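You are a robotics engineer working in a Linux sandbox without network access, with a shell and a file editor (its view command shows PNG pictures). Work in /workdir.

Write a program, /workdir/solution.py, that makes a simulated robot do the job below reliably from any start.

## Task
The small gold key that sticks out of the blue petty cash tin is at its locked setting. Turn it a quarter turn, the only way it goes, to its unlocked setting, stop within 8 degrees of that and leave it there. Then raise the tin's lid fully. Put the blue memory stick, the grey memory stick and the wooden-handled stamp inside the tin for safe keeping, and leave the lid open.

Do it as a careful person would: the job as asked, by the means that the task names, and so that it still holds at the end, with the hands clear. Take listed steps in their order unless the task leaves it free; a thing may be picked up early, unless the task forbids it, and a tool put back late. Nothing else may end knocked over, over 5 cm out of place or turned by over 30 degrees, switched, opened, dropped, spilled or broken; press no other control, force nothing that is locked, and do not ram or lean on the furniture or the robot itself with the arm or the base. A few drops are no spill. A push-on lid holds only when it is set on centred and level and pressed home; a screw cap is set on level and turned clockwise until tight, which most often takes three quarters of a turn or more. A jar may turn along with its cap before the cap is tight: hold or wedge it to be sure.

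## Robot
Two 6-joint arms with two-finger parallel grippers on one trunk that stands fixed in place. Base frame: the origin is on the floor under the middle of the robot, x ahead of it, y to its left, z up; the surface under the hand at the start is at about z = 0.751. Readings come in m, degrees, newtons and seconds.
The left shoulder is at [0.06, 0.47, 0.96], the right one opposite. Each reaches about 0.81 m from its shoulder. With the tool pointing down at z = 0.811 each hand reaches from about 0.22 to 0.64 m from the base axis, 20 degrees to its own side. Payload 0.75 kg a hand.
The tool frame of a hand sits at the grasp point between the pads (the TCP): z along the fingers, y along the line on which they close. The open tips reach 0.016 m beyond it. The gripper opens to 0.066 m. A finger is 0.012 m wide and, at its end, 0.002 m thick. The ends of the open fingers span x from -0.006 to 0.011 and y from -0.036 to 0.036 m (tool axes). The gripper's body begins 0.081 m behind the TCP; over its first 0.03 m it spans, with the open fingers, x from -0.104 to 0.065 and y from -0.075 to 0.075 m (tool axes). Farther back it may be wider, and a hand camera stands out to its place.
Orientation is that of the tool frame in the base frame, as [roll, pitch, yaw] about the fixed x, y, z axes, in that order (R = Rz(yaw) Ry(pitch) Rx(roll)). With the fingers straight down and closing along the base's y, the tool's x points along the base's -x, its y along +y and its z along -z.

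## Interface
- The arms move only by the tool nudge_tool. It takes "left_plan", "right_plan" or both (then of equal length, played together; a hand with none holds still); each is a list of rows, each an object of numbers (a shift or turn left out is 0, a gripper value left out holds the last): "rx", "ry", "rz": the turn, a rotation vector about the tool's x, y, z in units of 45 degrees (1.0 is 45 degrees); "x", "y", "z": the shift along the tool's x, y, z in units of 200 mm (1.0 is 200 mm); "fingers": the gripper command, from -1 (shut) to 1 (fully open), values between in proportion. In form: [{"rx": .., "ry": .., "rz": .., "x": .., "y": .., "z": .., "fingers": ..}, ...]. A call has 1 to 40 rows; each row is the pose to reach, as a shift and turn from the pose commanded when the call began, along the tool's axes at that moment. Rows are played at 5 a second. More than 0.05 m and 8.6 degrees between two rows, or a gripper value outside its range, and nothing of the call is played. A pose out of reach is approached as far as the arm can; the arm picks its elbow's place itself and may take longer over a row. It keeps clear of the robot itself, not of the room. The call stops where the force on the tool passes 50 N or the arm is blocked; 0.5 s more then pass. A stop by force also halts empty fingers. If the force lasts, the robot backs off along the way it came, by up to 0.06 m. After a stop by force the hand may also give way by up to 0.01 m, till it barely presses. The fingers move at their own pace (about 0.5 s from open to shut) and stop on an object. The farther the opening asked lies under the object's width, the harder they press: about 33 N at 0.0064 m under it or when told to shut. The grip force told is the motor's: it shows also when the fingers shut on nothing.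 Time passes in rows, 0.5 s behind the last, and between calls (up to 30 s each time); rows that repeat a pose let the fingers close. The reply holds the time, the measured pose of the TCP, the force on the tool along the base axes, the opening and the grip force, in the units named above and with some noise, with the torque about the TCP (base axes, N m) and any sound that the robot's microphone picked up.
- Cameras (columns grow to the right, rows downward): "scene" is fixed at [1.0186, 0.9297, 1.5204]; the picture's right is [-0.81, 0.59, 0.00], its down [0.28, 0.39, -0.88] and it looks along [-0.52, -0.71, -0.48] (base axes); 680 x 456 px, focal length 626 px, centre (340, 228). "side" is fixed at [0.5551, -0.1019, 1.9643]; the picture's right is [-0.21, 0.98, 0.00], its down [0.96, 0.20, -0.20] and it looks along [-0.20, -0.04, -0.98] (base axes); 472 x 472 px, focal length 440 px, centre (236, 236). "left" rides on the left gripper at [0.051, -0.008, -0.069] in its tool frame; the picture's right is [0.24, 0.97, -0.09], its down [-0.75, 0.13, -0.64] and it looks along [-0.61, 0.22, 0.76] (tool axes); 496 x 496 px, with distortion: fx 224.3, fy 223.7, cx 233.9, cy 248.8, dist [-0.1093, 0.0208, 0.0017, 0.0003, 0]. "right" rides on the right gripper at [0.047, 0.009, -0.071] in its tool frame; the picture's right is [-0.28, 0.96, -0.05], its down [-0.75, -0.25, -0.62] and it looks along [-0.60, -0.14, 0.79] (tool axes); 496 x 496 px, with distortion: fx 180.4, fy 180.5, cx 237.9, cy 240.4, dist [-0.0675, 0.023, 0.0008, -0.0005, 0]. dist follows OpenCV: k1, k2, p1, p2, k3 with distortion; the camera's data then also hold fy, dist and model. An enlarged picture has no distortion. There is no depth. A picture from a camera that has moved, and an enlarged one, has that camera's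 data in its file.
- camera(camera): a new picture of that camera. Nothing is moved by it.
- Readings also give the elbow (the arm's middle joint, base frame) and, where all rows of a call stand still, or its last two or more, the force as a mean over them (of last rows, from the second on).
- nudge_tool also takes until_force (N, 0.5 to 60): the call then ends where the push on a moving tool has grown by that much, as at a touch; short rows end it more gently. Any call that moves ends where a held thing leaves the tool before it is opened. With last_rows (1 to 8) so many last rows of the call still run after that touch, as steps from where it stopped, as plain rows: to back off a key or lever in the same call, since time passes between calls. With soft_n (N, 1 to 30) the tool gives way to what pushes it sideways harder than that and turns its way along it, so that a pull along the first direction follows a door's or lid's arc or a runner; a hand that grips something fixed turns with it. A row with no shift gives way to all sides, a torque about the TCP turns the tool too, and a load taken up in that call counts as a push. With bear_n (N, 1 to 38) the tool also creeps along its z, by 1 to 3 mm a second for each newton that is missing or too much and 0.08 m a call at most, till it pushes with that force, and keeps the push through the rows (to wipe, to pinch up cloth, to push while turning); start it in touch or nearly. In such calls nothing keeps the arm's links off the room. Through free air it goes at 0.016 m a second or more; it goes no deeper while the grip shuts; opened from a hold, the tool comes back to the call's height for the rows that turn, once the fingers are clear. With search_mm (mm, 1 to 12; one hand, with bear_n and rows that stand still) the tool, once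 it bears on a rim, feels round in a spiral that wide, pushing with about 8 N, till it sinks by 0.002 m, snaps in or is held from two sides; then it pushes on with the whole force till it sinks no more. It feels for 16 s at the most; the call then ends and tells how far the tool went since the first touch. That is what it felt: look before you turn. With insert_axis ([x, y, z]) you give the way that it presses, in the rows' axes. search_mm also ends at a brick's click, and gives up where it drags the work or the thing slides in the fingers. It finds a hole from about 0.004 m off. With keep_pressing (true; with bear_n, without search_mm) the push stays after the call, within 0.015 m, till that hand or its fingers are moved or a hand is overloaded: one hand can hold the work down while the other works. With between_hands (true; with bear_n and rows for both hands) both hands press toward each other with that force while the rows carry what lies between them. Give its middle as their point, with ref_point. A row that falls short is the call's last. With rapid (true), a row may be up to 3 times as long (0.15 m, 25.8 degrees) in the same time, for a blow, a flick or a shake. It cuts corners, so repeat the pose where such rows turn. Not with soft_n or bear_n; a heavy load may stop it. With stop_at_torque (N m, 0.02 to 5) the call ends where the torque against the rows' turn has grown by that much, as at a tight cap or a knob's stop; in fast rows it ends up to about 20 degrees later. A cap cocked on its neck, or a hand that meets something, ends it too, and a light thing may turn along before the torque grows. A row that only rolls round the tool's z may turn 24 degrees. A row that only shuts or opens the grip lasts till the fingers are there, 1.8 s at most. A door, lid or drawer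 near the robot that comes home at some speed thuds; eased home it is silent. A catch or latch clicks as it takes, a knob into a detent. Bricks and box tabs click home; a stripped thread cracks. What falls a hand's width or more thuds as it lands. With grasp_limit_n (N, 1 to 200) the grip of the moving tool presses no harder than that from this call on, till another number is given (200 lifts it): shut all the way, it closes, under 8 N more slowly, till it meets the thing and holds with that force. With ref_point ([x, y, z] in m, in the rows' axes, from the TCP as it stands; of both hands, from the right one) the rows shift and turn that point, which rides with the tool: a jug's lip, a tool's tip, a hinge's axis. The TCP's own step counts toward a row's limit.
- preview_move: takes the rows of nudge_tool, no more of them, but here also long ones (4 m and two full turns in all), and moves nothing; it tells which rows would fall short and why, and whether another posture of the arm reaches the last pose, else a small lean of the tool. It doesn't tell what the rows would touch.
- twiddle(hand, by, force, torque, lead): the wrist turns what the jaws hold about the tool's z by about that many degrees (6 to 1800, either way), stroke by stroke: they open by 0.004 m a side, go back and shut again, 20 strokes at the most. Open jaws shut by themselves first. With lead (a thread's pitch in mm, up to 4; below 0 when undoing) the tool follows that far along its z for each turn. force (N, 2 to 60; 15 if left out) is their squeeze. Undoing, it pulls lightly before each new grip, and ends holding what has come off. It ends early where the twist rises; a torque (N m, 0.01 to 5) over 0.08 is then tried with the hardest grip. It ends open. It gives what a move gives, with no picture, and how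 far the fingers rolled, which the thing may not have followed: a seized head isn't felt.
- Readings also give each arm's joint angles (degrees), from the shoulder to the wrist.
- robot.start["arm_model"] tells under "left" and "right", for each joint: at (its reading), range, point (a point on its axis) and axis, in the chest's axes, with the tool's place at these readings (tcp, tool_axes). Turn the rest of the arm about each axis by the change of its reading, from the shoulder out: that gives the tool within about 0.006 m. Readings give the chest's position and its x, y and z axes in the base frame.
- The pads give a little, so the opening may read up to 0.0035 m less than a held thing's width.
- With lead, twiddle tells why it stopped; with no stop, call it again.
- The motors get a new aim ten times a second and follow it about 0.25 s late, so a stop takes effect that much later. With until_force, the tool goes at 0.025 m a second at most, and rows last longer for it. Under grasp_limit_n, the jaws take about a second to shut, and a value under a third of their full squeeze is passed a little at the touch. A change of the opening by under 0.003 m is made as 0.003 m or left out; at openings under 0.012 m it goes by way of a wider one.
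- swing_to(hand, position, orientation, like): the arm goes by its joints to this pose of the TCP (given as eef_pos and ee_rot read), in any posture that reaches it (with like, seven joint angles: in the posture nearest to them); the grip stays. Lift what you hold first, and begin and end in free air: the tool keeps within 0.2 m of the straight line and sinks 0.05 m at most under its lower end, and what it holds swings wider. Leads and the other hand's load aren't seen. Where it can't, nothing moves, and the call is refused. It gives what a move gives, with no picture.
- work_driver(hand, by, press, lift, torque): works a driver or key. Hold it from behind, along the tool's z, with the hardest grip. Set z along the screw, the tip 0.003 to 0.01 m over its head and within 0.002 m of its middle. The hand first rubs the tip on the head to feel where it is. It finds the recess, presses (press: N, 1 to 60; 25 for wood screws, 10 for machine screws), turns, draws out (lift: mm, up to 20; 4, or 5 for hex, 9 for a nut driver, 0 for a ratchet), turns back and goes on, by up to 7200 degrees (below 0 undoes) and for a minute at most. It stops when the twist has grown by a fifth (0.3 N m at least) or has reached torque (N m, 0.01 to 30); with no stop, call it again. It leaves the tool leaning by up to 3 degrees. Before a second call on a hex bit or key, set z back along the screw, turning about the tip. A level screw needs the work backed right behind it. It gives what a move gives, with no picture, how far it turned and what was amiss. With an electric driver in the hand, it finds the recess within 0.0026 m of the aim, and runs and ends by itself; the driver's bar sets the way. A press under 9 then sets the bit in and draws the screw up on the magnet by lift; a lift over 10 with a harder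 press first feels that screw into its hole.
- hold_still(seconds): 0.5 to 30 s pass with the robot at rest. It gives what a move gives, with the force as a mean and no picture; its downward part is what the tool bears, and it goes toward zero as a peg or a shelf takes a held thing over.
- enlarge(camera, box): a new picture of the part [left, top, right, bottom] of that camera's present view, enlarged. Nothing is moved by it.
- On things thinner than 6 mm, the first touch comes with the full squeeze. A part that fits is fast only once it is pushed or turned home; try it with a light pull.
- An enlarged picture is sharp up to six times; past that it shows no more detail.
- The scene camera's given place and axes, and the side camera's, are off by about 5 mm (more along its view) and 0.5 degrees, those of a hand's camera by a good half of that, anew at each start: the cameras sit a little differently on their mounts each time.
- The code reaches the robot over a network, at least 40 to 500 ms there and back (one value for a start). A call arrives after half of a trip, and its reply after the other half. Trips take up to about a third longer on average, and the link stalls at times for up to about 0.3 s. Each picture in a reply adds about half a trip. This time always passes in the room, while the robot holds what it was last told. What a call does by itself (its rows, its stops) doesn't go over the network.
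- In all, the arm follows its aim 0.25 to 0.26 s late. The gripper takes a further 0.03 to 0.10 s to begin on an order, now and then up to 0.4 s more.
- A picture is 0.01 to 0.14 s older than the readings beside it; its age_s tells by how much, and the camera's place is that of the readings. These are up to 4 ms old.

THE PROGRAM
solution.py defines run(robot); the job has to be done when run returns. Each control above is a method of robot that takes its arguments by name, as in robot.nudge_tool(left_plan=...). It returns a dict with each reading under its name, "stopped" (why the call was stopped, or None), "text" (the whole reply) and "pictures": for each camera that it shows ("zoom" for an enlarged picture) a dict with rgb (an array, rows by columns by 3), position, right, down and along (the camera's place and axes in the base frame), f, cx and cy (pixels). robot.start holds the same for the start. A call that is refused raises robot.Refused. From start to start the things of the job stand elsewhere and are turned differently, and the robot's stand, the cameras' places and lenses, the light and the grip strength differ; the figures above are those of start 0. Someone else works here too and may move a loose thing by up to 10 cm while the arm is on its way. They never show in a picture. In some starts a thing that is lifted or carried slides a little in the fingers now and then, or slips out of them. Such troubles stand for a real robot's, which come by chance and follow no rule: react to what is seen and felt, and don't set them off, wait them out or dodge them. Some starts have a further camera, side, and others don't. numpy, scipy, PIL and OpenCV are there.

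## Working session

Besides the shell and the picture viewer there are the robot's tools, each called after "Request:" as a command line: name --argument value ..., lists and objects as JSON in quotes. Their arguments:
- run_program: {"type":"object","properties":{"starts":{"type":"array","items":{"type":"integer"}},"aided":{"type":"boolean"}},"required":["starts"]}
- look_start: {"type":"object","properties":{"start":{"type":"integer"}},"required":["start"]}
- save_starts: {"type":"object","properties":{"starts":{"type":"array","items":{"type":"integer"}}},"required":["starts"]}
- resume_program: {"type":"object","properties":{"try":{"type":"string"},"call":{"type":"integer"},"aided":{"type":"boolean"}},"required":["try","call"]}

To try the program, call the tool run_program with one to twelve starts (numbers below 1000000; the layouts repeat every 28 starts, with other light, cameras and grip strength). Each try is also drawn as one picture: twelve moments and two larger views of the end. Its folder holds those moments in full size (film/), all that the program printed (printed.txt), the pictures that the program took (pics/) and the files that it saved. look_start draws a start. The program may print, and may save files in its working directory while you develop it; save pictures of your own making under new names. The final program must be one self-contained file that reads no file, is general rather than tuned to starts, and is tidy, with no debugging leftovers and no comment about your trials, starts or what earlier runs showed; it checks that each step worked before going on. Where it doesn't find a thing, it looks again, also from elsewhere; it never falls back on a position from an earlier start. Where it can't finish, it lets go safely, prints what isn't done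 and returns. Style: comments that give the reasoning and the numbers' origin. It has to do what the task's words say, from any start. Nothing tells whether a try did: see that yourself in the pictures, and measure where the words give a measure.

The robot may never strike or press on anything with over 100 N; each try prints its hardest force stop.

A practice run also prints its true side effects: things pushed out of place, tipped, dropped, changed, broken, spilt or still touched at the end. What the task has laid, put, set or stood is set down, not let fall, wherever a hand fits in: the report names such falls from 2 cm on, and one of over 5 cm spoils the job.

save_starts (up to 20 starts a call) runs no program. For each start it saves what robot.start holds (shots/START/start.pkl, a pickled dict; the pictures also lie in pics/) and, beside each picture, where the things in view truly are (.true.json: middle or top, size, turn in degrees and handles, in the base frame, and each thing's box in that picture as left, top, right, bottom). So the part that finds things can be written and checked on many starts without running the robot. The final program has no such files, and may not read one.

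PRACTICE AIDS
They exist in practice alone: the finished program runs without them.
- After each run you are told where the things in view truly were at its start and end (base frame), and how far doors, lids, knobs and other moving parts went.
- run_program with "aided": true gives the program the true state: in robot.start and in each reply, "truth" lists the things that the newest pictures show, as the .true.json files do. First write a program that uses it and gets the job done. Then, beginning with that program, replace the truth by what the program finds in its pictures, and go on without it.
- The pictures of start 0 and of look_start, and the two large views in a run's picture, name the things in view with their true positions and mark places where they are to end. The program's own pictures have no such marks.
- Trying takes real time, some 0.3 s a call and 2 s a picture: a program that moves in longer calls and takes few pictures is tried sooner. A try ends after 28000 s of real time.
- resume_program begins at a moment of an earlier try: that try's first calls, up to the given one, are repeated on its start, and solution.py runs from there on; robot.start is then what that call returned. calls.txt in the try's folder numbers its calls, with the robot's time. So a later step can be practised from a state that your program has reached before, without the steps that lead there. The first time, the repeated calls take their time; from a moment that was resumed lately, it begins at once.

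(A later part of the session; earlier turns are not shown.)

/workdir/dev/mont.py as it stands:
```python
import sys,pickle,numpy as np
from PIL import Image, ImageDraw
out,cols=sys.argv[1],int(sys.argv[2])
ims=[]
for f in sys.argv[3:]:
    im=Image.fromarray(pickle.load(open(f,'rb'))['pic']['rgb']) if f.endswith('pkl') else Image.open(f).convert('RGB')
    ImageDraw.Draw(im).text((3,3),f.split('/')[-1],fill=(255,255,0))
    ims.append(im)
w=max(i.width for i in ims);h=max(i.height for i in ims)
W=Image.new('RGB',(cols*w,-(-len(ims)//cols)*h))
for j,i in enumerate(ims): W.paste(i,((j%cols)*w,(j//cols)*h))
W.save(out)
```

Request:
run_program --starts '[32,33,35,40,41,43,45,46,48,51,54,55]' --aided true

```text
start 32: the program ran to its end; ended at 49 s after 28 calls; force stops 0; side effects: none; picture: runs/009_start32/film.png
truly, at the start (base frame, m): petty cash tin lock middle [0.492, 0.186, 0.887], turned to 0.0 degrees (shut 0.0, open 90.0); petty cash tin lid middle [0.541, 0.134, 0.929], turned to -0.0 degrees (shut 0.0, open 105.0); backup memory stick middle [0.377, 0.2, 0.752], turned 135.0 degrees; archive memory stick middle [0.574, 0.389, 0.752], turned 127.0 degrees; petty cash tin middle [0.543, 0.132, 0.879], turned -136.0 degrees; paid stamp middle [0.313, 0.13, 0.787], turned 101.0 degrees; petty cash key middle [0.48, 0.198, 0.885], turned -136.0 degrees
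truly, at the end (base frame, m): petty cash tin lock middle [0.492, 0.186, 0.887], turned to 0.0 degrees (shut 0.0, open 90.0); petty cash tin lid middle [0.541, 0.134, 0.929], turned to -0.0 degrees (shut 0.0, open 105.0); backup memory stick middle [0.377, 0.2, 0.752], turned 135.0 degrees; archive memory stick middle [0.574, 0.389, 0.752], turned 127.0 degrees; petty cash tin middle [0.543, 0.132, 0.879], turned -136.0 degrees; paid stamp middle [0.313, 0.13, 0.787], turned 101.0 degrees; petty cash key middle [0.48, 0.198, 0.885], turned -136.0 degrees; coin middle [0.504, 0.057, 0.858], turned -73.0 degrees; ream of paper middle [0.583, 0.12, 0.826], turned -138.0 degrees; ream of paper middle [0.583, 0.12, 0.774], turned -140.0 degrees
truly, parts that move: petty cash tin lock turns from 0 (shut) to 90 (open) degrees: 0 at the start, 0 to 0 on the way, 0 at the end; petty cash tin lid turns from 0 (shut) to 105 (open) degrees: -0 at the start, -0 to -0 on the way, -0 at the end

start 33: the program ran to its end; ended at 40 s after 28 calls; force stops 0; side effects: none; picture: runs/009_start33/film.png
truly, at the start (base frame, m): petty cash tin lid middle [0.51, 0.078, 0.926], turned to -0.0 degrees (shut 0.0, open 105.0); backup memory stick middle [0.415, 0.241, 0.749], turned 83.0 degrees; archive memory stick middle [0.68, 0.233, 0.749], turned 84.0 degrees; petty cash tin middle [0.509, 0.076, 0.876], turned 175.0 degrees; paid stamp middle [0.328, 0.358, 0.784], turned -164.0 degrees; laptop lid middle [0.484, -0.526, 0.871], turned to 116.3 degrees (shut 0.0, open 116.0); petty cash key middle [0.518, 0.167, 0.882], turned 175.0 degrees
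truly, at the end (base frame, m): petty cash tin lid middle [0.51, 0.078, 0.926], turned to -0.0 degrees (shut 0.0, open 105.0); backup memory stick middle [0.415, 0.241, 0.749], turned 83.0 degrees; archive memory stick middle [0.68, 0.233, 0.749], turned 84.0 degrees; petty cash tin middle [0.509, 0.076, 0.876], turned 175.0 degrees; paid stamp middle [0.328, 0.358, 0.784], turned -164.0 degrees; petty cash key middle [0.518, 0.167, 0.882], turned 175.0 degrees; laptop lid middle [0.484, -0.526, 0.871], turned to 116.3 degrees (shut 0.0, open 116.0); ream of paper middle [0.509, 0.059, 0.823], turned -180.0 degrees
truly, parts that move: petty cash tin lid turns from 0 (shut) to 105 (open) degrees: -0 at the start, -0 to -0 on the way, -0 at the end; laptop lid turns from 0 (shut) to 116 (open) degrees: 116.3 at the start, 116.3 to 116.3 on the way, 116.3 at the end; petty cash tin lock turns from 0 (shut) to 90 (open) degrees: 0 at the start, 0 to 0 on the way, 0 at the end

start 35: the program ran to its end; ended at 45 s after 28 calls; force stops 0; side effects: none; picture: runs/009_start35/film.png
truly, at the start (base frame, m): petty cash tin lock middle [0.413, 0.045, 0.881], turned to 0.0 degrees (shut 0.0, open 90.0); petty cash tin lid middle [0.408, -0.026, 0.923], turned to -0.0 degrees (shut 0.0, open 105.0); backup memory stick middle [0.314, 0.128, 0.746], turned 90.0 degrees; archive memory stick middle [0.591, 0.155, 0.746], turned 91.0 degrees; petty cash tin middle [0.408, -0.029, 0.873], turned 177.0 degrees; paid stamp middle [0.321, 0.222, 0.781], turned -170.0 degrees; laptop lid middle [0.394, -0.637, 0.868], turned to 116.3 degrees (shut 0.0, open 116.0); petty cash key middle [0.413, 0.062, 0.879], turned 177.0 degrees; ream of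 paper middle [0.417, -0.051, 0.82], turned -179.0 degrees
truly, at the end (base frame, m): petty cash tin lock middle [0.413, 0.045, 0.881], turned to 0.0 degrees (shut 0.0, open 90.0); petty cash tin lid middle [0.408, -0.026, 0.923], turned to -0.0 degrees (shut 0.0, open 105.0); backup memory stick middle [0.314, 0.128, 0.746], turned 90.0 degrees; archive memory stick middle [0.591, 0.155, 0.746], turned 91.0 degrees; petty cash tin middle [0.408, -0.029, 0.873], turned 177.0 degrees; paid stamp middle [0.321, 0.222, 0.781], turned -170.0 degrees; petty cash key middle [0.413, 0.062, 0.879], turned 177.0 degrees; laptop lid middle [0.394, -0.637, 0.868], turned to 116.3 degrees (shut 0.0, open 116.0); ream of paper middle [0.417, -0.051, 0.82], turned -179.0 degrees; ream of paper middle [0.417, -0.051, 0.768], turned 179.0 degrees
truly, parts that move: petty cash tin lock turns from 0 (shut) to 90 (open) degrees: 0 at the start, 0 to 0 on the way, 0 at the end; petty cash tin lid turns from 0 (shut) to 105 (open) degrees: -0 at the start, -0 to -0 on the way, -0 at the end; laptop lid turns from 0 (shut) to 116 (open) degrees: 116.3 at the start, 116.3 to 116.3 on the way, 116.3 at the end

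start 40: the program crashed; ended at 16 s after 16 calls; force stops 0; side effects: none; picture: runs/009_start40/film.png
truly, at the start (base frame, m): petty cash tin lid middle [0.461, 0.307, 0.925], turned to -0.0 degrees (shut 0.0, open 105.0); backup memory stick middle [0.283, 0.383, 0.749], turned 130.0 degrees; archive memory stick middle [0.492, 0.542, 0.749], turned 123.0 degrees; petty cash tin middle [0.462, 0.305, 0.875], turned -136.0 degrees; paid stamp middle [0.232, 0.331, 0.784], turned -33.0 degrees; petty cash key middle [0.399, 0.37, 0.881], turned -136.0 degrees; ream of paper middle [0.466, 0.285, 0.823], turned -139.0 degrees
truly, at the end (base frame, m): petty cash tin lock middle [0.412, 0.358, 0.883], turned to 0.0 degrees (shut 0.0, open 90.0); petty cash tin lid middle [0.461, 0.307, 0.925], turned to -0.0 degrees (shut 0.0, open 105.0); backup memory stick middle [0.283, 0.383, 0.749], turned 130.0 degrees; archive memory stick middle [0.492, 0.542, 0.749], turned 123.0 degrees; petty cash tin middle [0.462, 0.305, 0.875], turned -136.0 degrees; paid stamp middle [0.232, 0.331, 0.784], turned -33.0 degrees; petty cash key middle [0.399, 0.37, 0.881], turned -136.0 degrees; ream of paper middle [0.466, 0.285, 0.823], turned -139.0 degrees; ream of paper middle [0.466, 0.285, 0.771], turned -141.0 degrees; lid middle [0.532, 0.71, 0.955], turned 160.0 degrees; water bottle middle [0.532, 0.71, 0.851], turned 160.0 degrees; water glass middle [0.66, 0.687, 0.792], turned 83.0 degrees; mug middle [0.77, 0.563, 0.795], turned 126.0 degrees
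truly, parts that move: petty cash tin lid turns from 0 (shut) to 105 (open) degrees: -0 at the start, -0 to -0 on the way, -0 at the end; petty cash tin lock turns from 0 (shut) to 90 (open) degrees: 0 at the start, 0 to 0 on the way, 0 at the end
Traceback (most recent call last):
  File "solution.py", line 147, in run
    a.move(key + n * 0.07 + UP * 0.15, rot(ax, 40) @ R1)
    ~~~~~~^^^^^^^^^^^^^^^^^^^^^^^^^^^^^^^^^^^^^^^^^^^^^^
  File "solution.py", line 96, in move
    r = s.play(poses[i:i + 40], width, **kw)
  File "solution.py", line 84, in play
    r = s.take(s.robot.nudge_tool(**{s.side + '_plan': rows}, **kw))
               ~~~~~~~~~~~~~~~~~~^^^^^^^^^^^^^^^^^^^^^^^^^^^^^^^^^^
Refused: row 1 steps farther than a row can; nothing moved

start 41: the program crashed; ended at 31 s after 20 calls; force stops 0; side effects: none; picture: runs/009_start41/film.png
truly, at the start (base frame, m): petty cash tin lock middle [0.41, -0.001, 0.89], turned to 0.0 degrees (shut 0.0, open 90.0); petty cash tin lid middle [0.404, -0.072, 0.932], turned to -0.0 degrees (shut 0.0, open 105.0); backup memory stick middle [0.318, 0.102, 0.756], turned 84.0 degrees; archive memory stick middle [0.629, 0.104, 0.756], turned 88.0 degrees; petty cash tin middle [0.404, -0.074, 0.882], turned 176.0 degrees; paid stamp middle [0.317, 0.167, 0.791], turned 91.0 degrees; petty cash key middle [0.411, 0.017, 0.889], turned 176.0 degrees; ream of paper middle [0.433, -0.098, 0.83], turned -180.0 degrees; ream of paper middle [0.433, -0.098, 0.778], turned 178.0 degrees
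truly, at the end (base frame, m): petty cash tin lock middle [0.41, -0.001, 0.89], turned to 0.0 degrees (shut 0.0, open 90.0); petty cash tin lid middle [0.404, -0.072, 0.932], turned to -0.0 degrees (shut 0.0, open 105.0); backup memory stick middle [0.318, 0.102, 0.756], turned 84.0 degrees; archive memory stick middle [0.629, 0.104, 0.756], turned 88.0 degrees; petty cash tin middle [0.404, -0.074, 0.882], turned 176.0 degrees; paid stamp middle [0.317, 0.167, 0.791], turned 91.0 degrees; water bottle middle [0.746, 0.178, 0.858], turned 62.0 degrees; lid middle [0.746, 0.178, 0.962], turned 62.0 degrees; petty cash key middle [0.411, 0.017, 0.889], turned 176.0 degrees; water glass middle [0.792, 0.022, 0.796], turned 58.0 degrees; pen pot middle [0.741, -0.096, 0.802], turned -169.0 degrees; ream of paper middle [0.433, -0.098, 0.83], turned -180.0 degrees; ream of paper middle [0.433, -0.098, 0.778], turned 178.0 degrees; coaster middle [0.853, -0.133, 0.755], turned 110.0 degrees; mug middle [0.705, -0.275, 0.802], turned 7.0 degrees
truly, parts that move: petty cash tin lock turns from 0 (shut) to 90 (open) degrees: 0 at the start, 0 to 0 on the way, 0 at the end; petty cash tin lid turns from 0 (shut) to 105 (open) degrees: -0 at the start, -0 to -0 on the way, -0 at the end
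Traceback (most recent call last):
  File "solution.py", line 156, in run
    a.move(P - z * 0.09 + UP * 0.13, Q)
    ~~~~~~^^^^^^^^^^^^^^^^^^^^^^^^^^^^^
  File "solution.py", line 96, in move
    r = s.play(poses[i:i + 40], width, **kw)
  File "solution.py", line 84, in play
    r = s.take(s.robot.nudge_tool(**{s.side + '_plan': rows}, **kw))
               ~~~~~~~~~~~~~~~~~~^^^^^^^^^^^^^^^^^^^^^^^^^^^^^^^^^^
Refused: row 1 steps farther than a row can; nothing moved

start 43: the program crashed; ended at 31 s after 20 calls; force stops 0; side effects: none; picture: runs/009_start43/film.png
truly, at the start (base frame, m): petty cash tin lock middle [0.465, 0.041, 0.881], turned to 0.0 degrees (shut 0.0, open 90.0); petty cash tin lid middle [0.466, -0.03, 0.922], turned to -0.0 degrees (shut 0.0, open 105.0); backup memory stick middle [0.368, 0.129, 0.746], turned 90.0 degrees; archive memory stick middle [0.647, 0.13, 0.746], turned 85.0 degrees; petty cash tin middle [0.466, -0.033, 0.873], turned -179.0 degrees; paid stamp middle [0.401, 0.188, 0.781], turned 136.0 degrees; petty cash key middle [0.464, 0.058, 0.879], turned -179.0 degrees; laptop lid middle [0.461, -0.649, 0.868], turned to 116.3 degrees (shut 0.0, open 116.0)
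truly, at the end (base frame, m): petty cash tin lid middle [0.466, -0.03, 0.922], turned to -0.0 degrees (shut 0.0, open 105.0); backup memory stick middle [0.368, 0.129, 0.746], turned 90.0 degrees; archive memory stick middle [0.647, 0.13, 0.746], turned 85.0 degrees; petty cash tin middle [0.466, -0.033, 0.873], turned -179.0 degrees; paid stamp middle [0.401, 0.188, 0.781], turned 136.0 degrees; petty cash key middle [0.464, 0.058, 0.879], turned -179.0 degrees; water bottle middle [0.812, 0.163, 0.849], turned 130.0 degrees; lid middle [0.812, 0.163, 0.952], turned 130.0 degrees; ream of paper middle [0.482, -0.063, 0.82], turned -179.0 degrees; ream of paper middle [0.482, -0.063, 0.768], turned 179.0 degrees; water glass middle [0.919, 0.096, 0.79], turned 60.0 degrees; pen pot middle [0.765, -0.121, 0.79], turned 113.0 degrees; mug middle [0.883, -0.035, 0.797], turned 8.0 degrees; coaster middle [0.866, -0.038, 0.745], turned 43.0 degrees; laptop lid middle [0.461, -0.649, 0.868], turned to 116.3 degrees (shut 0.0, open 116.0)
truly, parts that move: petty cash tin lock turns from 0 (shut) to 90 (open) degrees: 0 at the start, 0 to 0 on the way, 0 at the end; petty cash tin lid turns from 0 (shut) to 105 (open) degrees: -0 at the start, -0 to -0 on the way, -0 at the end; laptop lid turns from 0 (shut) to 116 (open) degrees: 116.3 at the start, 116.3 to 116.3 on the way, 116.3 at the end
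Traceback (most recent call last):
  File "solution.py", line 156, in run
    a.move(P - z * 0.09 + UP * 0.13, Q)
    ~~~~~~^^^^^^^^^^^^^^^^^^^^^^^^^^^^^
  File "solution.py", line 96, in move
    r = s.play(poses[i:i + 40], width, **kw)
  File "solution.py", line 84, in play
    r = s.take(s.robot.nudge_tool(**{s.side + '_plan': rows}, **kw))
               ~~~~~~~~~~~~~~~~~~^^^^^^^^^^^^^^^^^^^^^^^^^^^^^^^^^^
Refused: row 1 steps farther than a row can; nothing moved

start 45: the program crashed; ended at 24 s after 20 calls; force stops 0; side effects: none; picture: runs/009_start45/film.png
truly, at the start (base frame, m): petty cash tin lock middle [0.509, 0.072, 0.881], turned to 0.0 degrees (shut 0.0, open 90.0); petty cash tin lid middle [0.52, 0.002, 0.922], turned to -0.0 degrees (shut 0.0, open 105.0); backup memory stick middle [0.397, 0.161, 0.746], turned 99.0 degrees; archive memory stick middle [0.699, 0.2, 0.746], turned 100.0 degrees; petty cash tin middle [0.52, -0.001, 0.873], turned -171.0 degrees; paid stamp middle [0.315, 0.114, 0.781], turned -1.0 degrees; petty cash key middle [0.506, 0.089, 0.879], turned -171.0 degrees; laptop lid middle [0.583, -0.622, 0.868], turned to 116.3 degrees (shut 0.0, open 116.0)
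truly, at the end (base frame, m): petty cash tin lock middle [0.509, 0.072, 0.881], turned to 0.0 degrees (shut 0.0, open 90.0); petty cash tin lid middle [0.52, 0.002, 0.922], turned to -0.0 degrees (shut 0.0, open 105.0); backup memory stick middle [0.397, 0.161, 0.746], turned 99.0 degrees; archive memory stick middle [0.699, 0.2, 0.746], turned 100.0 degrees; petty cash tin middle [0.52, -0.001, 0.873], turned -171.0 degrees; paid stamp middle [0.315, 0.114, 0.781], turned -1.0 degrees; water bottle middle [0.825, 0.125, 0.849], turned 122.0 degrees; petty cash key middle [0.506, 0.089, 0.879], turned -171.0 degrees; lid middle [0.825, 0.125, 0.952], turned 122.0 degrees; ream of paper middle [0.537, -0.038, 0.82], turned -173.0 degrees; water glass middle [0.948, 0.173, 0.788], turned 37.0 degrees; ream of paper middle [0.537, -0.038, 0.768], turned -175.0 degrees; pen pot middle [0.766, -0.167, 0.79], turned -132.0 degrees; mug middle [0.991, -0.019, 0.792], turned 63.0 degrees; coaster middle [0.983, -0.035, 0.745], turned 98.0 degrees; laptop lid middle [0.583, -0.622, 0.868], turned to 116.3 degrees (shut 0.0, open 116.0)
truly, parts that move: petty cash tin lock turns from 0 (shut) to 90 (open) degrees: 0 at the start, 0 to 0 on the way, 0 at the end; petty cash tin lid turns from 0 (shut) to 105 (open) degrees: -0 at the start, -0 to -0 on the way, -0 at the end; laptop lid turns from 0 (shut) to 116 (open) degrees: 116.3 at the start, 116.3 to 116.3 on the way, 116.3 at the end
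Traceback (most recent call last):
  File "solution.py", line 156, in run
    a.move(P - z * 0.09 + UP * 0.13, Q)
    ~~~~~~^^^^^^^^^^^^^^^^^^^^^^^^^^^^^
  File "solution.py", line 96, in move
    r = s.play(poses[i:i + 40], width, **kw)
  File "solution.py", line 84, in play
    r = s.take(s.robot.nudge_tool(**{s.side + '_plan': rows}, **kw))
               ~~~~~~~~~~~~~~~~~~^^^^^^^^^^^^^^^^^^^^^^^^^^^^^^^^^^
Refused: row 1 steps farther than a row can; nothing moved

start 46: the program crashed; ended at 11 s after 11 calls; force stops 0; side effects: none; picture: runs/009_start46/film.png
truly, at the start (base frame, m): petty cash tin lock middle [0.525, -0.349, 0.894], turned to 0.0 degrees (shut 0.0, open 90.0); petty cash tin lid middle [0.52, -0.42, 0.936], turned to -0.0 degrees (shut 0.0, open 105.0); backup memory stick middle [0.447, -0.249, 0.759], turned 85.0 degrees; archive memory stick middle [0.697, -0.294, 0.759], turned 89.0 degrees; petty cash tin middle [0.52, -0.422, 0.886], turned 176.0 degrees; paid stamp middle [0.371, -0.281, 0.794], turned -124.0 degrees; petty cash key middle [0.526, -0.331, 0.892], turned 176.0 degrees
truly, at the end (base frame, m): petty cash tin lock middle [0.525, -0.349, 0.894], turned to 0.0 degrees (shut 0.0, open 90.0); petty cash tin lid middle [0.52, -0.42, 0.936], turned to -0.0 degrees (shut 0.0, open 105.0); backup memory stick middle [0.447, -0.249, 0.759], turned 85.0 degrees; archive memory stick middle [0.697, -0.294, 0.759], turned 89.0 degrees; petty cash tin middle [0.52, -0.422, 0.886], turned 176.0 degrees; paid stamp middle [0.371, -0.281, 0.794], turned -124.0 degrees; petty cash key middle [0.526, -0.331, 0.892], turned 176.0 degrees; ream of paper middle [0.516, -0.461, 0.833], turned 177.0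 degrees; ream of paper middle [0.516, -0.461, 0.781], turned 175.0 degrees; lid middle [0.87, -0.191, 0.965], turned 122.0 degrees; water bottle middle [0.87, -0.191, 0.862], turned 122.0 degrees; pen pot middle [0.762, -0.479, 0.801], turned 125.0 degrees
truly, parts that move: petty cash tin lock turns from 0 (shut) to 90 (open) degrees: 0 at the start, 0 to 0 on the way, 0 at the end; petty cash tin lid turns from 0 (shut) to 105 (open) degrees: -0 at the start, -0 to -0 on the way, -0 at the end
Traceback (most recent call last):
  File "solution.py", line 143, in run
    a.move(key + n * 0.065, R); a.move(key + n * 0.05, R); a.show('key')
    ~~~~~~^^^^^^^^^^^^^^^^^^^^
  File "solution.py", line 96, in move
    r = s.play(poses[i:i + 40], width, **kw)
  File "solution.py", line 84, in play
    r = s.take(s.robot.nudge_tool(**{s.side + '_plan': rows}, **kw))
               ~~~~~~~~~~~~~~~~~~^^^^^^^^^^^^^^^^^^^^^^^^^^^^^^^^^^
Refused: row 1 steps farther than a row can; nothing moved

start 48: the program ran to its end; ended at 37 s after 28 calls; force stops 0; side effects: none; picture: runs/009_start48/film.png
truly, at the start (base frame, m): petty cash tin lock middle [0.531, 0.118, 0.892], turned to 0.0 degrees (shut 0.0, open 90.0); petty cash tin lid middle [0.532, 0.047, 0.934], turned to -0.0 degrees (shut 0.0, open 105.0); backup memory stick middle [0.417, 0.242, 0.758], turned 97.0 degrees; archive memory stick middle [0.664, 0.256, 0.758], turned 96.0 degrees; petty cash tin middle [0.532, 0.045, 0.884], turned -179.0 degrees; paid stamp middle [0.329, 0.313, 0.793], turned 58.0 degrees; petty cash key middle [0.53, 0.136, 0.891], turned -179.0 degrees; laptop lid middle [0.582, -0.543, 0.879], turned to 116.3 degrees (shut 0.0, open 116.0)
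truly, at the end (base frame, m): petty cash tin lock middle [0.531, 0.118, 0.892], turned to 0.0 degrees (shut 0.0, open 90.0); petty cash tin lid middle [0.532, 0.047, 0.934], turned to -0.0 degrees (shut 0.0, open 105.0); backup memory stick middle [0.417, 0.242, 0.758], turned 97.0 degrees; archive memory stick middle [0.664, 0.256, 0.758], turned 96.0 degrees; petty cash tin middle [0.532, 0.045, 0.884], turned -179.0 degrees; paid stamp middle [0.329, 0.313, 0.793], turned 58.0 degrees; petty cash key middle [0.53, 0.136, 0.891], turned -179.0 degrees; laptop lid middle [0.582, -0.543, 0.879], turned to 116.3 degrees (shut 0.0, open 116.0); ream of paper middle [0.53, 0.04, 0.832], turned -173.0 degrees
truly, parts that move: petty cash tin lock turns from 0 (shut) to 90 (open) degrees: 0 at the start, 0 to 0 on the way, 0 at the end; petty cash tin lid turns from 0 (shut) to 105 (open) degrees: -0 at the start, -0 to -0 on the way, -0 at the end; laptop lid turns from 0 (shut) to 116 (open) degrees: 116.3 at the start, 116.3 to 116.3 on the way, 116.3 at the end

start 51: the program ran to its end; ended at 40 s after 28 calls; force stops 0; side effects: none; picture: runs/009_start51/film.png
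truly, at the start (base frame, m): petty cash tin lock middle [0.475, 0.123, 0.894], turned to 0.0 degrees (shut 0.0, open 90.0); petty cash tin lid middle [0.482, 0.053, 0.936], turned to -0.0 degrees (shut 0.0, open 105.0); backup memory stick middle [0.36, 0.204, 0.759], turned 97.0 degrees; archive memory stick middle [0.638, 0.209, 0.759], turned 93.0 degrees; petty cash tin middle [0.482, 0.05, 0.886], turned -174.0 degrees; paid stamp middle [0.299, 0.275, 0.794], turned -129.0 degrees; petty cash key middle [0.472, 0.141, 0.892], turned -174.0 degrees; laptop lid middle [0.555, -0.568, 0.881], turned to 116.3 degrees (shut 0.0, open 116.0)
truly, at the end (base frame, m): petty cash tin lock middle [0.475, 0.123, 0.894], turned to 0.0 degrees (shut 0.0, open 90.0); petty cash tin lid middle [0.482, 0.053, 0.936], turned to -0.0 degrees (shut 0.0, open 105.0); backup memory stick middle [0.36, 0.204, 0.759], turned 97.0 degrees; archive memory stick middle [0.638, 0.209, 0.759], turned 93.0 degrees; petty cash tin middle [0.482, 0.05, 0.886], turned -174.0 degrees; paid stamp middle [0.299, 0.275, 0.794], turned -129.0 degrees; petty cash key middle [0.472, 0.141, 0.892], turned -174.0 degrees; laptop lid middle [0.555, -0.568, 0.881], turned to 116.3 degrees (shut 0.0, open 116.0); ream of paper middle [0.497, 0.015, 0.833], turned -171.0 degrees; ream of paper middle [0.497, 0.015, 0.781], turned -173.0 degrees
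truly, parts that move: petty cash tin lock turns from 0 (shut) to 90 (open) degrees: 0 at the start, 0 to 0 on the way, 0 at the end; petty cash tin lid turns from 0 (shut) to 105 (open) degrees: -0 at the start, -0 to -0 on the way, -0 at the end; laptop lid turns from 0 (shut) to 116 (open) degrees: 116.3 at the start, 116.3 to 116.3 on the way, 116.3 at the end

start 54: the program crashed; ended at 31 s after 20 calls; force stops 0; side effects: none; picture: runs/009_start54/film.png
truly, at the start (base frame, m): petty cash tin lock middle [0.514, 0.086, 0.887], turned to 0.0 degrees (shut 0.0, open 90.0); petty cash tin lid middle [0.511, 0.015, 0.929], turned to -0.0 degrees (shut 0.0, open 105.0); backup memory stick middle [0.415, 0.162, 0.752], turned 97.0 degrees; archive memory stick middle [0.676, 0.185, 0.752], turned 93.0 degrees; petty cash tin middle [0.511, 0.012, 0.879], turned 178.0 degrees; paid stamp middle [0.294, 0.041, 0.787], turned -96.0 degrees; laptop lid middle [0.534, -0.591, 0.874], turned to 116.3 degrees (shut 0.0, open 116.0); petty cash key middle [0.514, 0.103, 0.885], turned 178.0 degrees
truly, at the end (base frame, m): petty cash tin lock middle [0.514, 0.086, 0.887], turned to 0.0 degrees (shut 0.0, open 90.0); petty cash tin lid middle [0.511, 0.015, 0.929], turned to -0.0 degrees (shut 0.0, open 105.0); backup memory stick middle [0.415, 0.162, 0.752], turned 97.0 degrees; archive memory stick middle [0.676, 0.185, 0.752], turned 93.0 degrees; petty cash tin middle [0.511, 0.012, 0.879], turned 178.0 degrees; paid stamp middle [0.294, 0.041, 0.787], turned -96.0 degrees; petty cash key middle [0.514, 0.103, 0.885], turned 178.0 degrees; water bottle middle [0.837, 0.254, 0.855], turned 116.0 degrees; ream of paper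 middle [0.521, -0.006, 0.826], turned -176.0 degrees; lid middle [0.837, 0.254, 0.958], turned 116.0 degrees; ream of paper middle [0.521, -0.006, 0.774], turned -178.0 degrees; mug middle [0.814, -0.005, 0.794], turned 146.0 degrees; water glass middle [0.94, 0.179, 0.796], turned 104.0 degrees; laptop lid middle [0.534, -0.591, 0.874], turned to 116.3 degrees (shut 0.0, open 116.0); pen pot middle [0.768, -0.164, 0.797], turned 158.0 degrees; coaster middle [0.999, -0.032, 0.751], turned 82.0 degrees
truly, parts that move: petty cash tin lock turns from 0 (shut) to 90 (open) degrees: 0 at the start, 0 to 0 on the way, 0 at the end; petty cash tin lid turns from 0 (shut) to 105 (open) degrees: -0 at the start, -0 to -0 on the way, -0 at the end; laptop lid turns from 0 (shut) to 116 (open) degrees: 116.3 at the start, 116.3 to 116.3 on the way, 116.3 at the end
Traceback (most recent call last):
  File "solution.py", line 156, in run
    a.move(P - z * 0.09 + UP * 0.13, Q)
    ~~~~~~^^^^^^^^^^^^^^^^^^^^^^^^^^^^^
  File "solution.py", line 96, in move
    r = s.play(poses[i:i + 40], width, **kw)
  File "solution.py", line 84, in play
    r = s.take(s.robot.nudge_tool(**{s.side + '_plan': rows}, **kw))
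               ~~~~~~~~~~~~~~~~~~^^^^^^^^^^^^^^^^^^^^^^^^^^^^^^^^^^
Refused: row 1 steps farther than a row can; nothing moved

start 55: the program ran to its end; ended at 39 s after 28 calls; force stops 0; side effects: none; picture: runs/009_start55/film.png
truly, at the start (base frame, m): petty cash tin lock middle [0.486, -0.541, 0.897], turned to 0.0 degrees (shut 0.0, open 90.0); petty cash tin lid middle [0.486, -0.612, 0.939], turned to -0.0 degrees (shut 0.0, open 105.0); backup memory stick middle [0.421, -0.445, 0.763], turned 88.0 degrees; archive memory stick middle [0.665, -0.432, 0.763], turned 91.0 degrees; petty cash tin middle [0.486, -0.615, 0.889], turned 180.0 degrees; paid stamp middle [0.327, -0.388, 0.798], turned 83.0 degrees; petty cash key middle [0.486, -0.524, 0.896], turned 180.0 degrees
truly, at the end (base frame, m): petty cash tin lock middle [0.486, -0.541, 0.897], turned to 0.0 degrees (shut 0.0, open 90.0); petty cash tin lid middle [0.486, -0.612, 0.939], turned to -0.0 degrees (shut 0.0, open 105.0); backup memory stick middle [0.421, -0.445, 0.763], turned 88.0 degrees; archive memory stick middle [0.665, -0.432, 0.763], turned 91.0 degrees; petty cash tin middle [0.486, -0.615, 0.889], turned 180.0 degrees; paid stamp middle [0.327, -0.388, 0.798], turned 83.0 degrees; petty cash key middle [0.486, -0.524, 0.896], turned 180.0 degrees; ream of paper middle [0.509, -0.632, 0.837], turned 180.0 degrees; ream of paper middle [0.509, -0.632, 0.785], turned 178.0 degrees
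truly, parts that move: petty cash tin lock turns from 0 (shut) to 90 (open) degrees: 0 at the start, 0 to 0 on the way, 0 at the end; petty cash tin lid turns from 0 (shut) to 105 (open) degrees: -0 at the start, -0 to -0 on the way, -0 at the end
```

```bash
cd /workdir; for s in 40 41 43 45 46 54; do echo == $s; tail -2 runs/009_start$s/log.txt | sed -E 's/ +/ /g; s/F=.*gf/gf/' | cut -c1-300; tail -2 runs/009_start$s/calls.txt | tr '\n' ';'; echo; done; python3 dev/mont.py dev/v.png 6 $(for s in 32 35 51 55; do for n in h_survey h_key h_lip h_grey h_blue h_stamp; do echo runs/009_start$s/$n.pkl; done; done);  python3 -c "
from PIL import Image
im=Image.open('dev/v.png'); im.resize((im.width*2//3,im.height*2//3)).save('dev/v.png')"
```

```text
== 40
[key] t=10.9 p=[0.3633 0.4092 0.9009] err_mm=[-0.2 2.9 19.4] errR=[-0.4 6.5 0. ] q=[ -26. 20. 155. 108. 82. -175.] gf=0.0 stop=None []
[lip] t=15.7 p=[0.3642 0.4077 0.9147] err_mm=[ 0.7 1.4 20.2] errR=[-6.4 -0.2 -0.5] q=[-26. 15. 156. 107. 81. -81.] gf=0.1 stop=None []
14 15.7 s nudge_tool;15 15.8 s enlarge;
== 41
[lip] t=21.0 p=[0.4138 0.0669 0.9006] err_mm=[-0.1 -0.1 -0.9] errR=[ 0.1 0.1 -0. ] q=[ 29. 42. 102. 111. 76. -57.] gf=0.2 stop=None []
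[grey] t=29.6 p=[0.5912 0.1372 0.8369] err_mm=[0.6 0.7 2.3] errR=[ 0.1 -0.3 -0.4] q=[30. 43. 74. 11. 30. 24.] gf=0.0 stop=None []
18 29.6 s nudge_tool;19 30.0 s enlarge;
== 43
[lip] t=21.3 p=[0.4623 0.1078 0.8929] err_mm=[ 0.5 -0.4 0.4] errR=[0.2 0. 0.3] q=[ 22. 44. 100. 110. 76. -57.] gf=0.0 stop=None []
[grey] t=29.6 p=[0.6078 0.1617 0.8257] err_mm=[1. 1.1 1.2] errR=[ 0. -0.3 -0.1] q=[28. 44. 74. 11. 28. 27.] gf=0.1 stop=None []
18 29.6 s nudge_tool;19 30.1 s enlarge;
== 45
[lip] t=16.0 p=[0.4978 0.139 0.8932] err_mm=[0.3 0.5 0.7] errR=[-0. -0.2 0.3] q=[ 18. 44. 100. 113. 74. -58.] gf=0.1 stop=None []
[grey] t=23.3 p=[0.6573 0.2252 0.8242] err_mm=[ 2. -0.1 -0.3] errR=[ 0.2 -0.3 0.2] q=[21. 48. 67. 10. 31. 28.] gf=0.0 stop=None []
18 23.3 s nudge_tool;19 23.5 s enlarge;
== 46
[survey] t=8.1 p=[ 0.4749 -0.1987 1.0616] err_mm=[-31.9 -18.2 -24.4] errR=[0.7 1.6 0.4] q=[ 37. 45. 20. -12. 124. 126.] gf=0.0 stop=None []
[pre] t=10.2 p=[ 0.4843 -0.2202 1.0264] err_mm=[-47. 40.9 73.9] errR=[ 0.2 41.5 0.6] q=[ 39. 49. 23. -25. 125. 122.] gf=0.1 stop=None []
9 10.2 s nudge_tool;10 10.5 s enlarge;
== 54
[lip] t=21.6 p=[0.5152 0.1531 0.8998] err_mm=[-0. -0.1 1.3] errR=[0.1 0.2 0.4] q=[ 14. 49. 86. 99. 81. -46.] gf=0.1 stop=None []
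[grey] t=29.8 p=[0.6351 0.2124 0.8317] err_mm=[1. 0.4 0.8] errR=[ 0.1 -0.4 -0. ] q=[22. 44. 72. 11. 30. 17.] gf=0.1 stop=None []
18 29.8 s nudge_tool;19 30.3 s enlarge;
```

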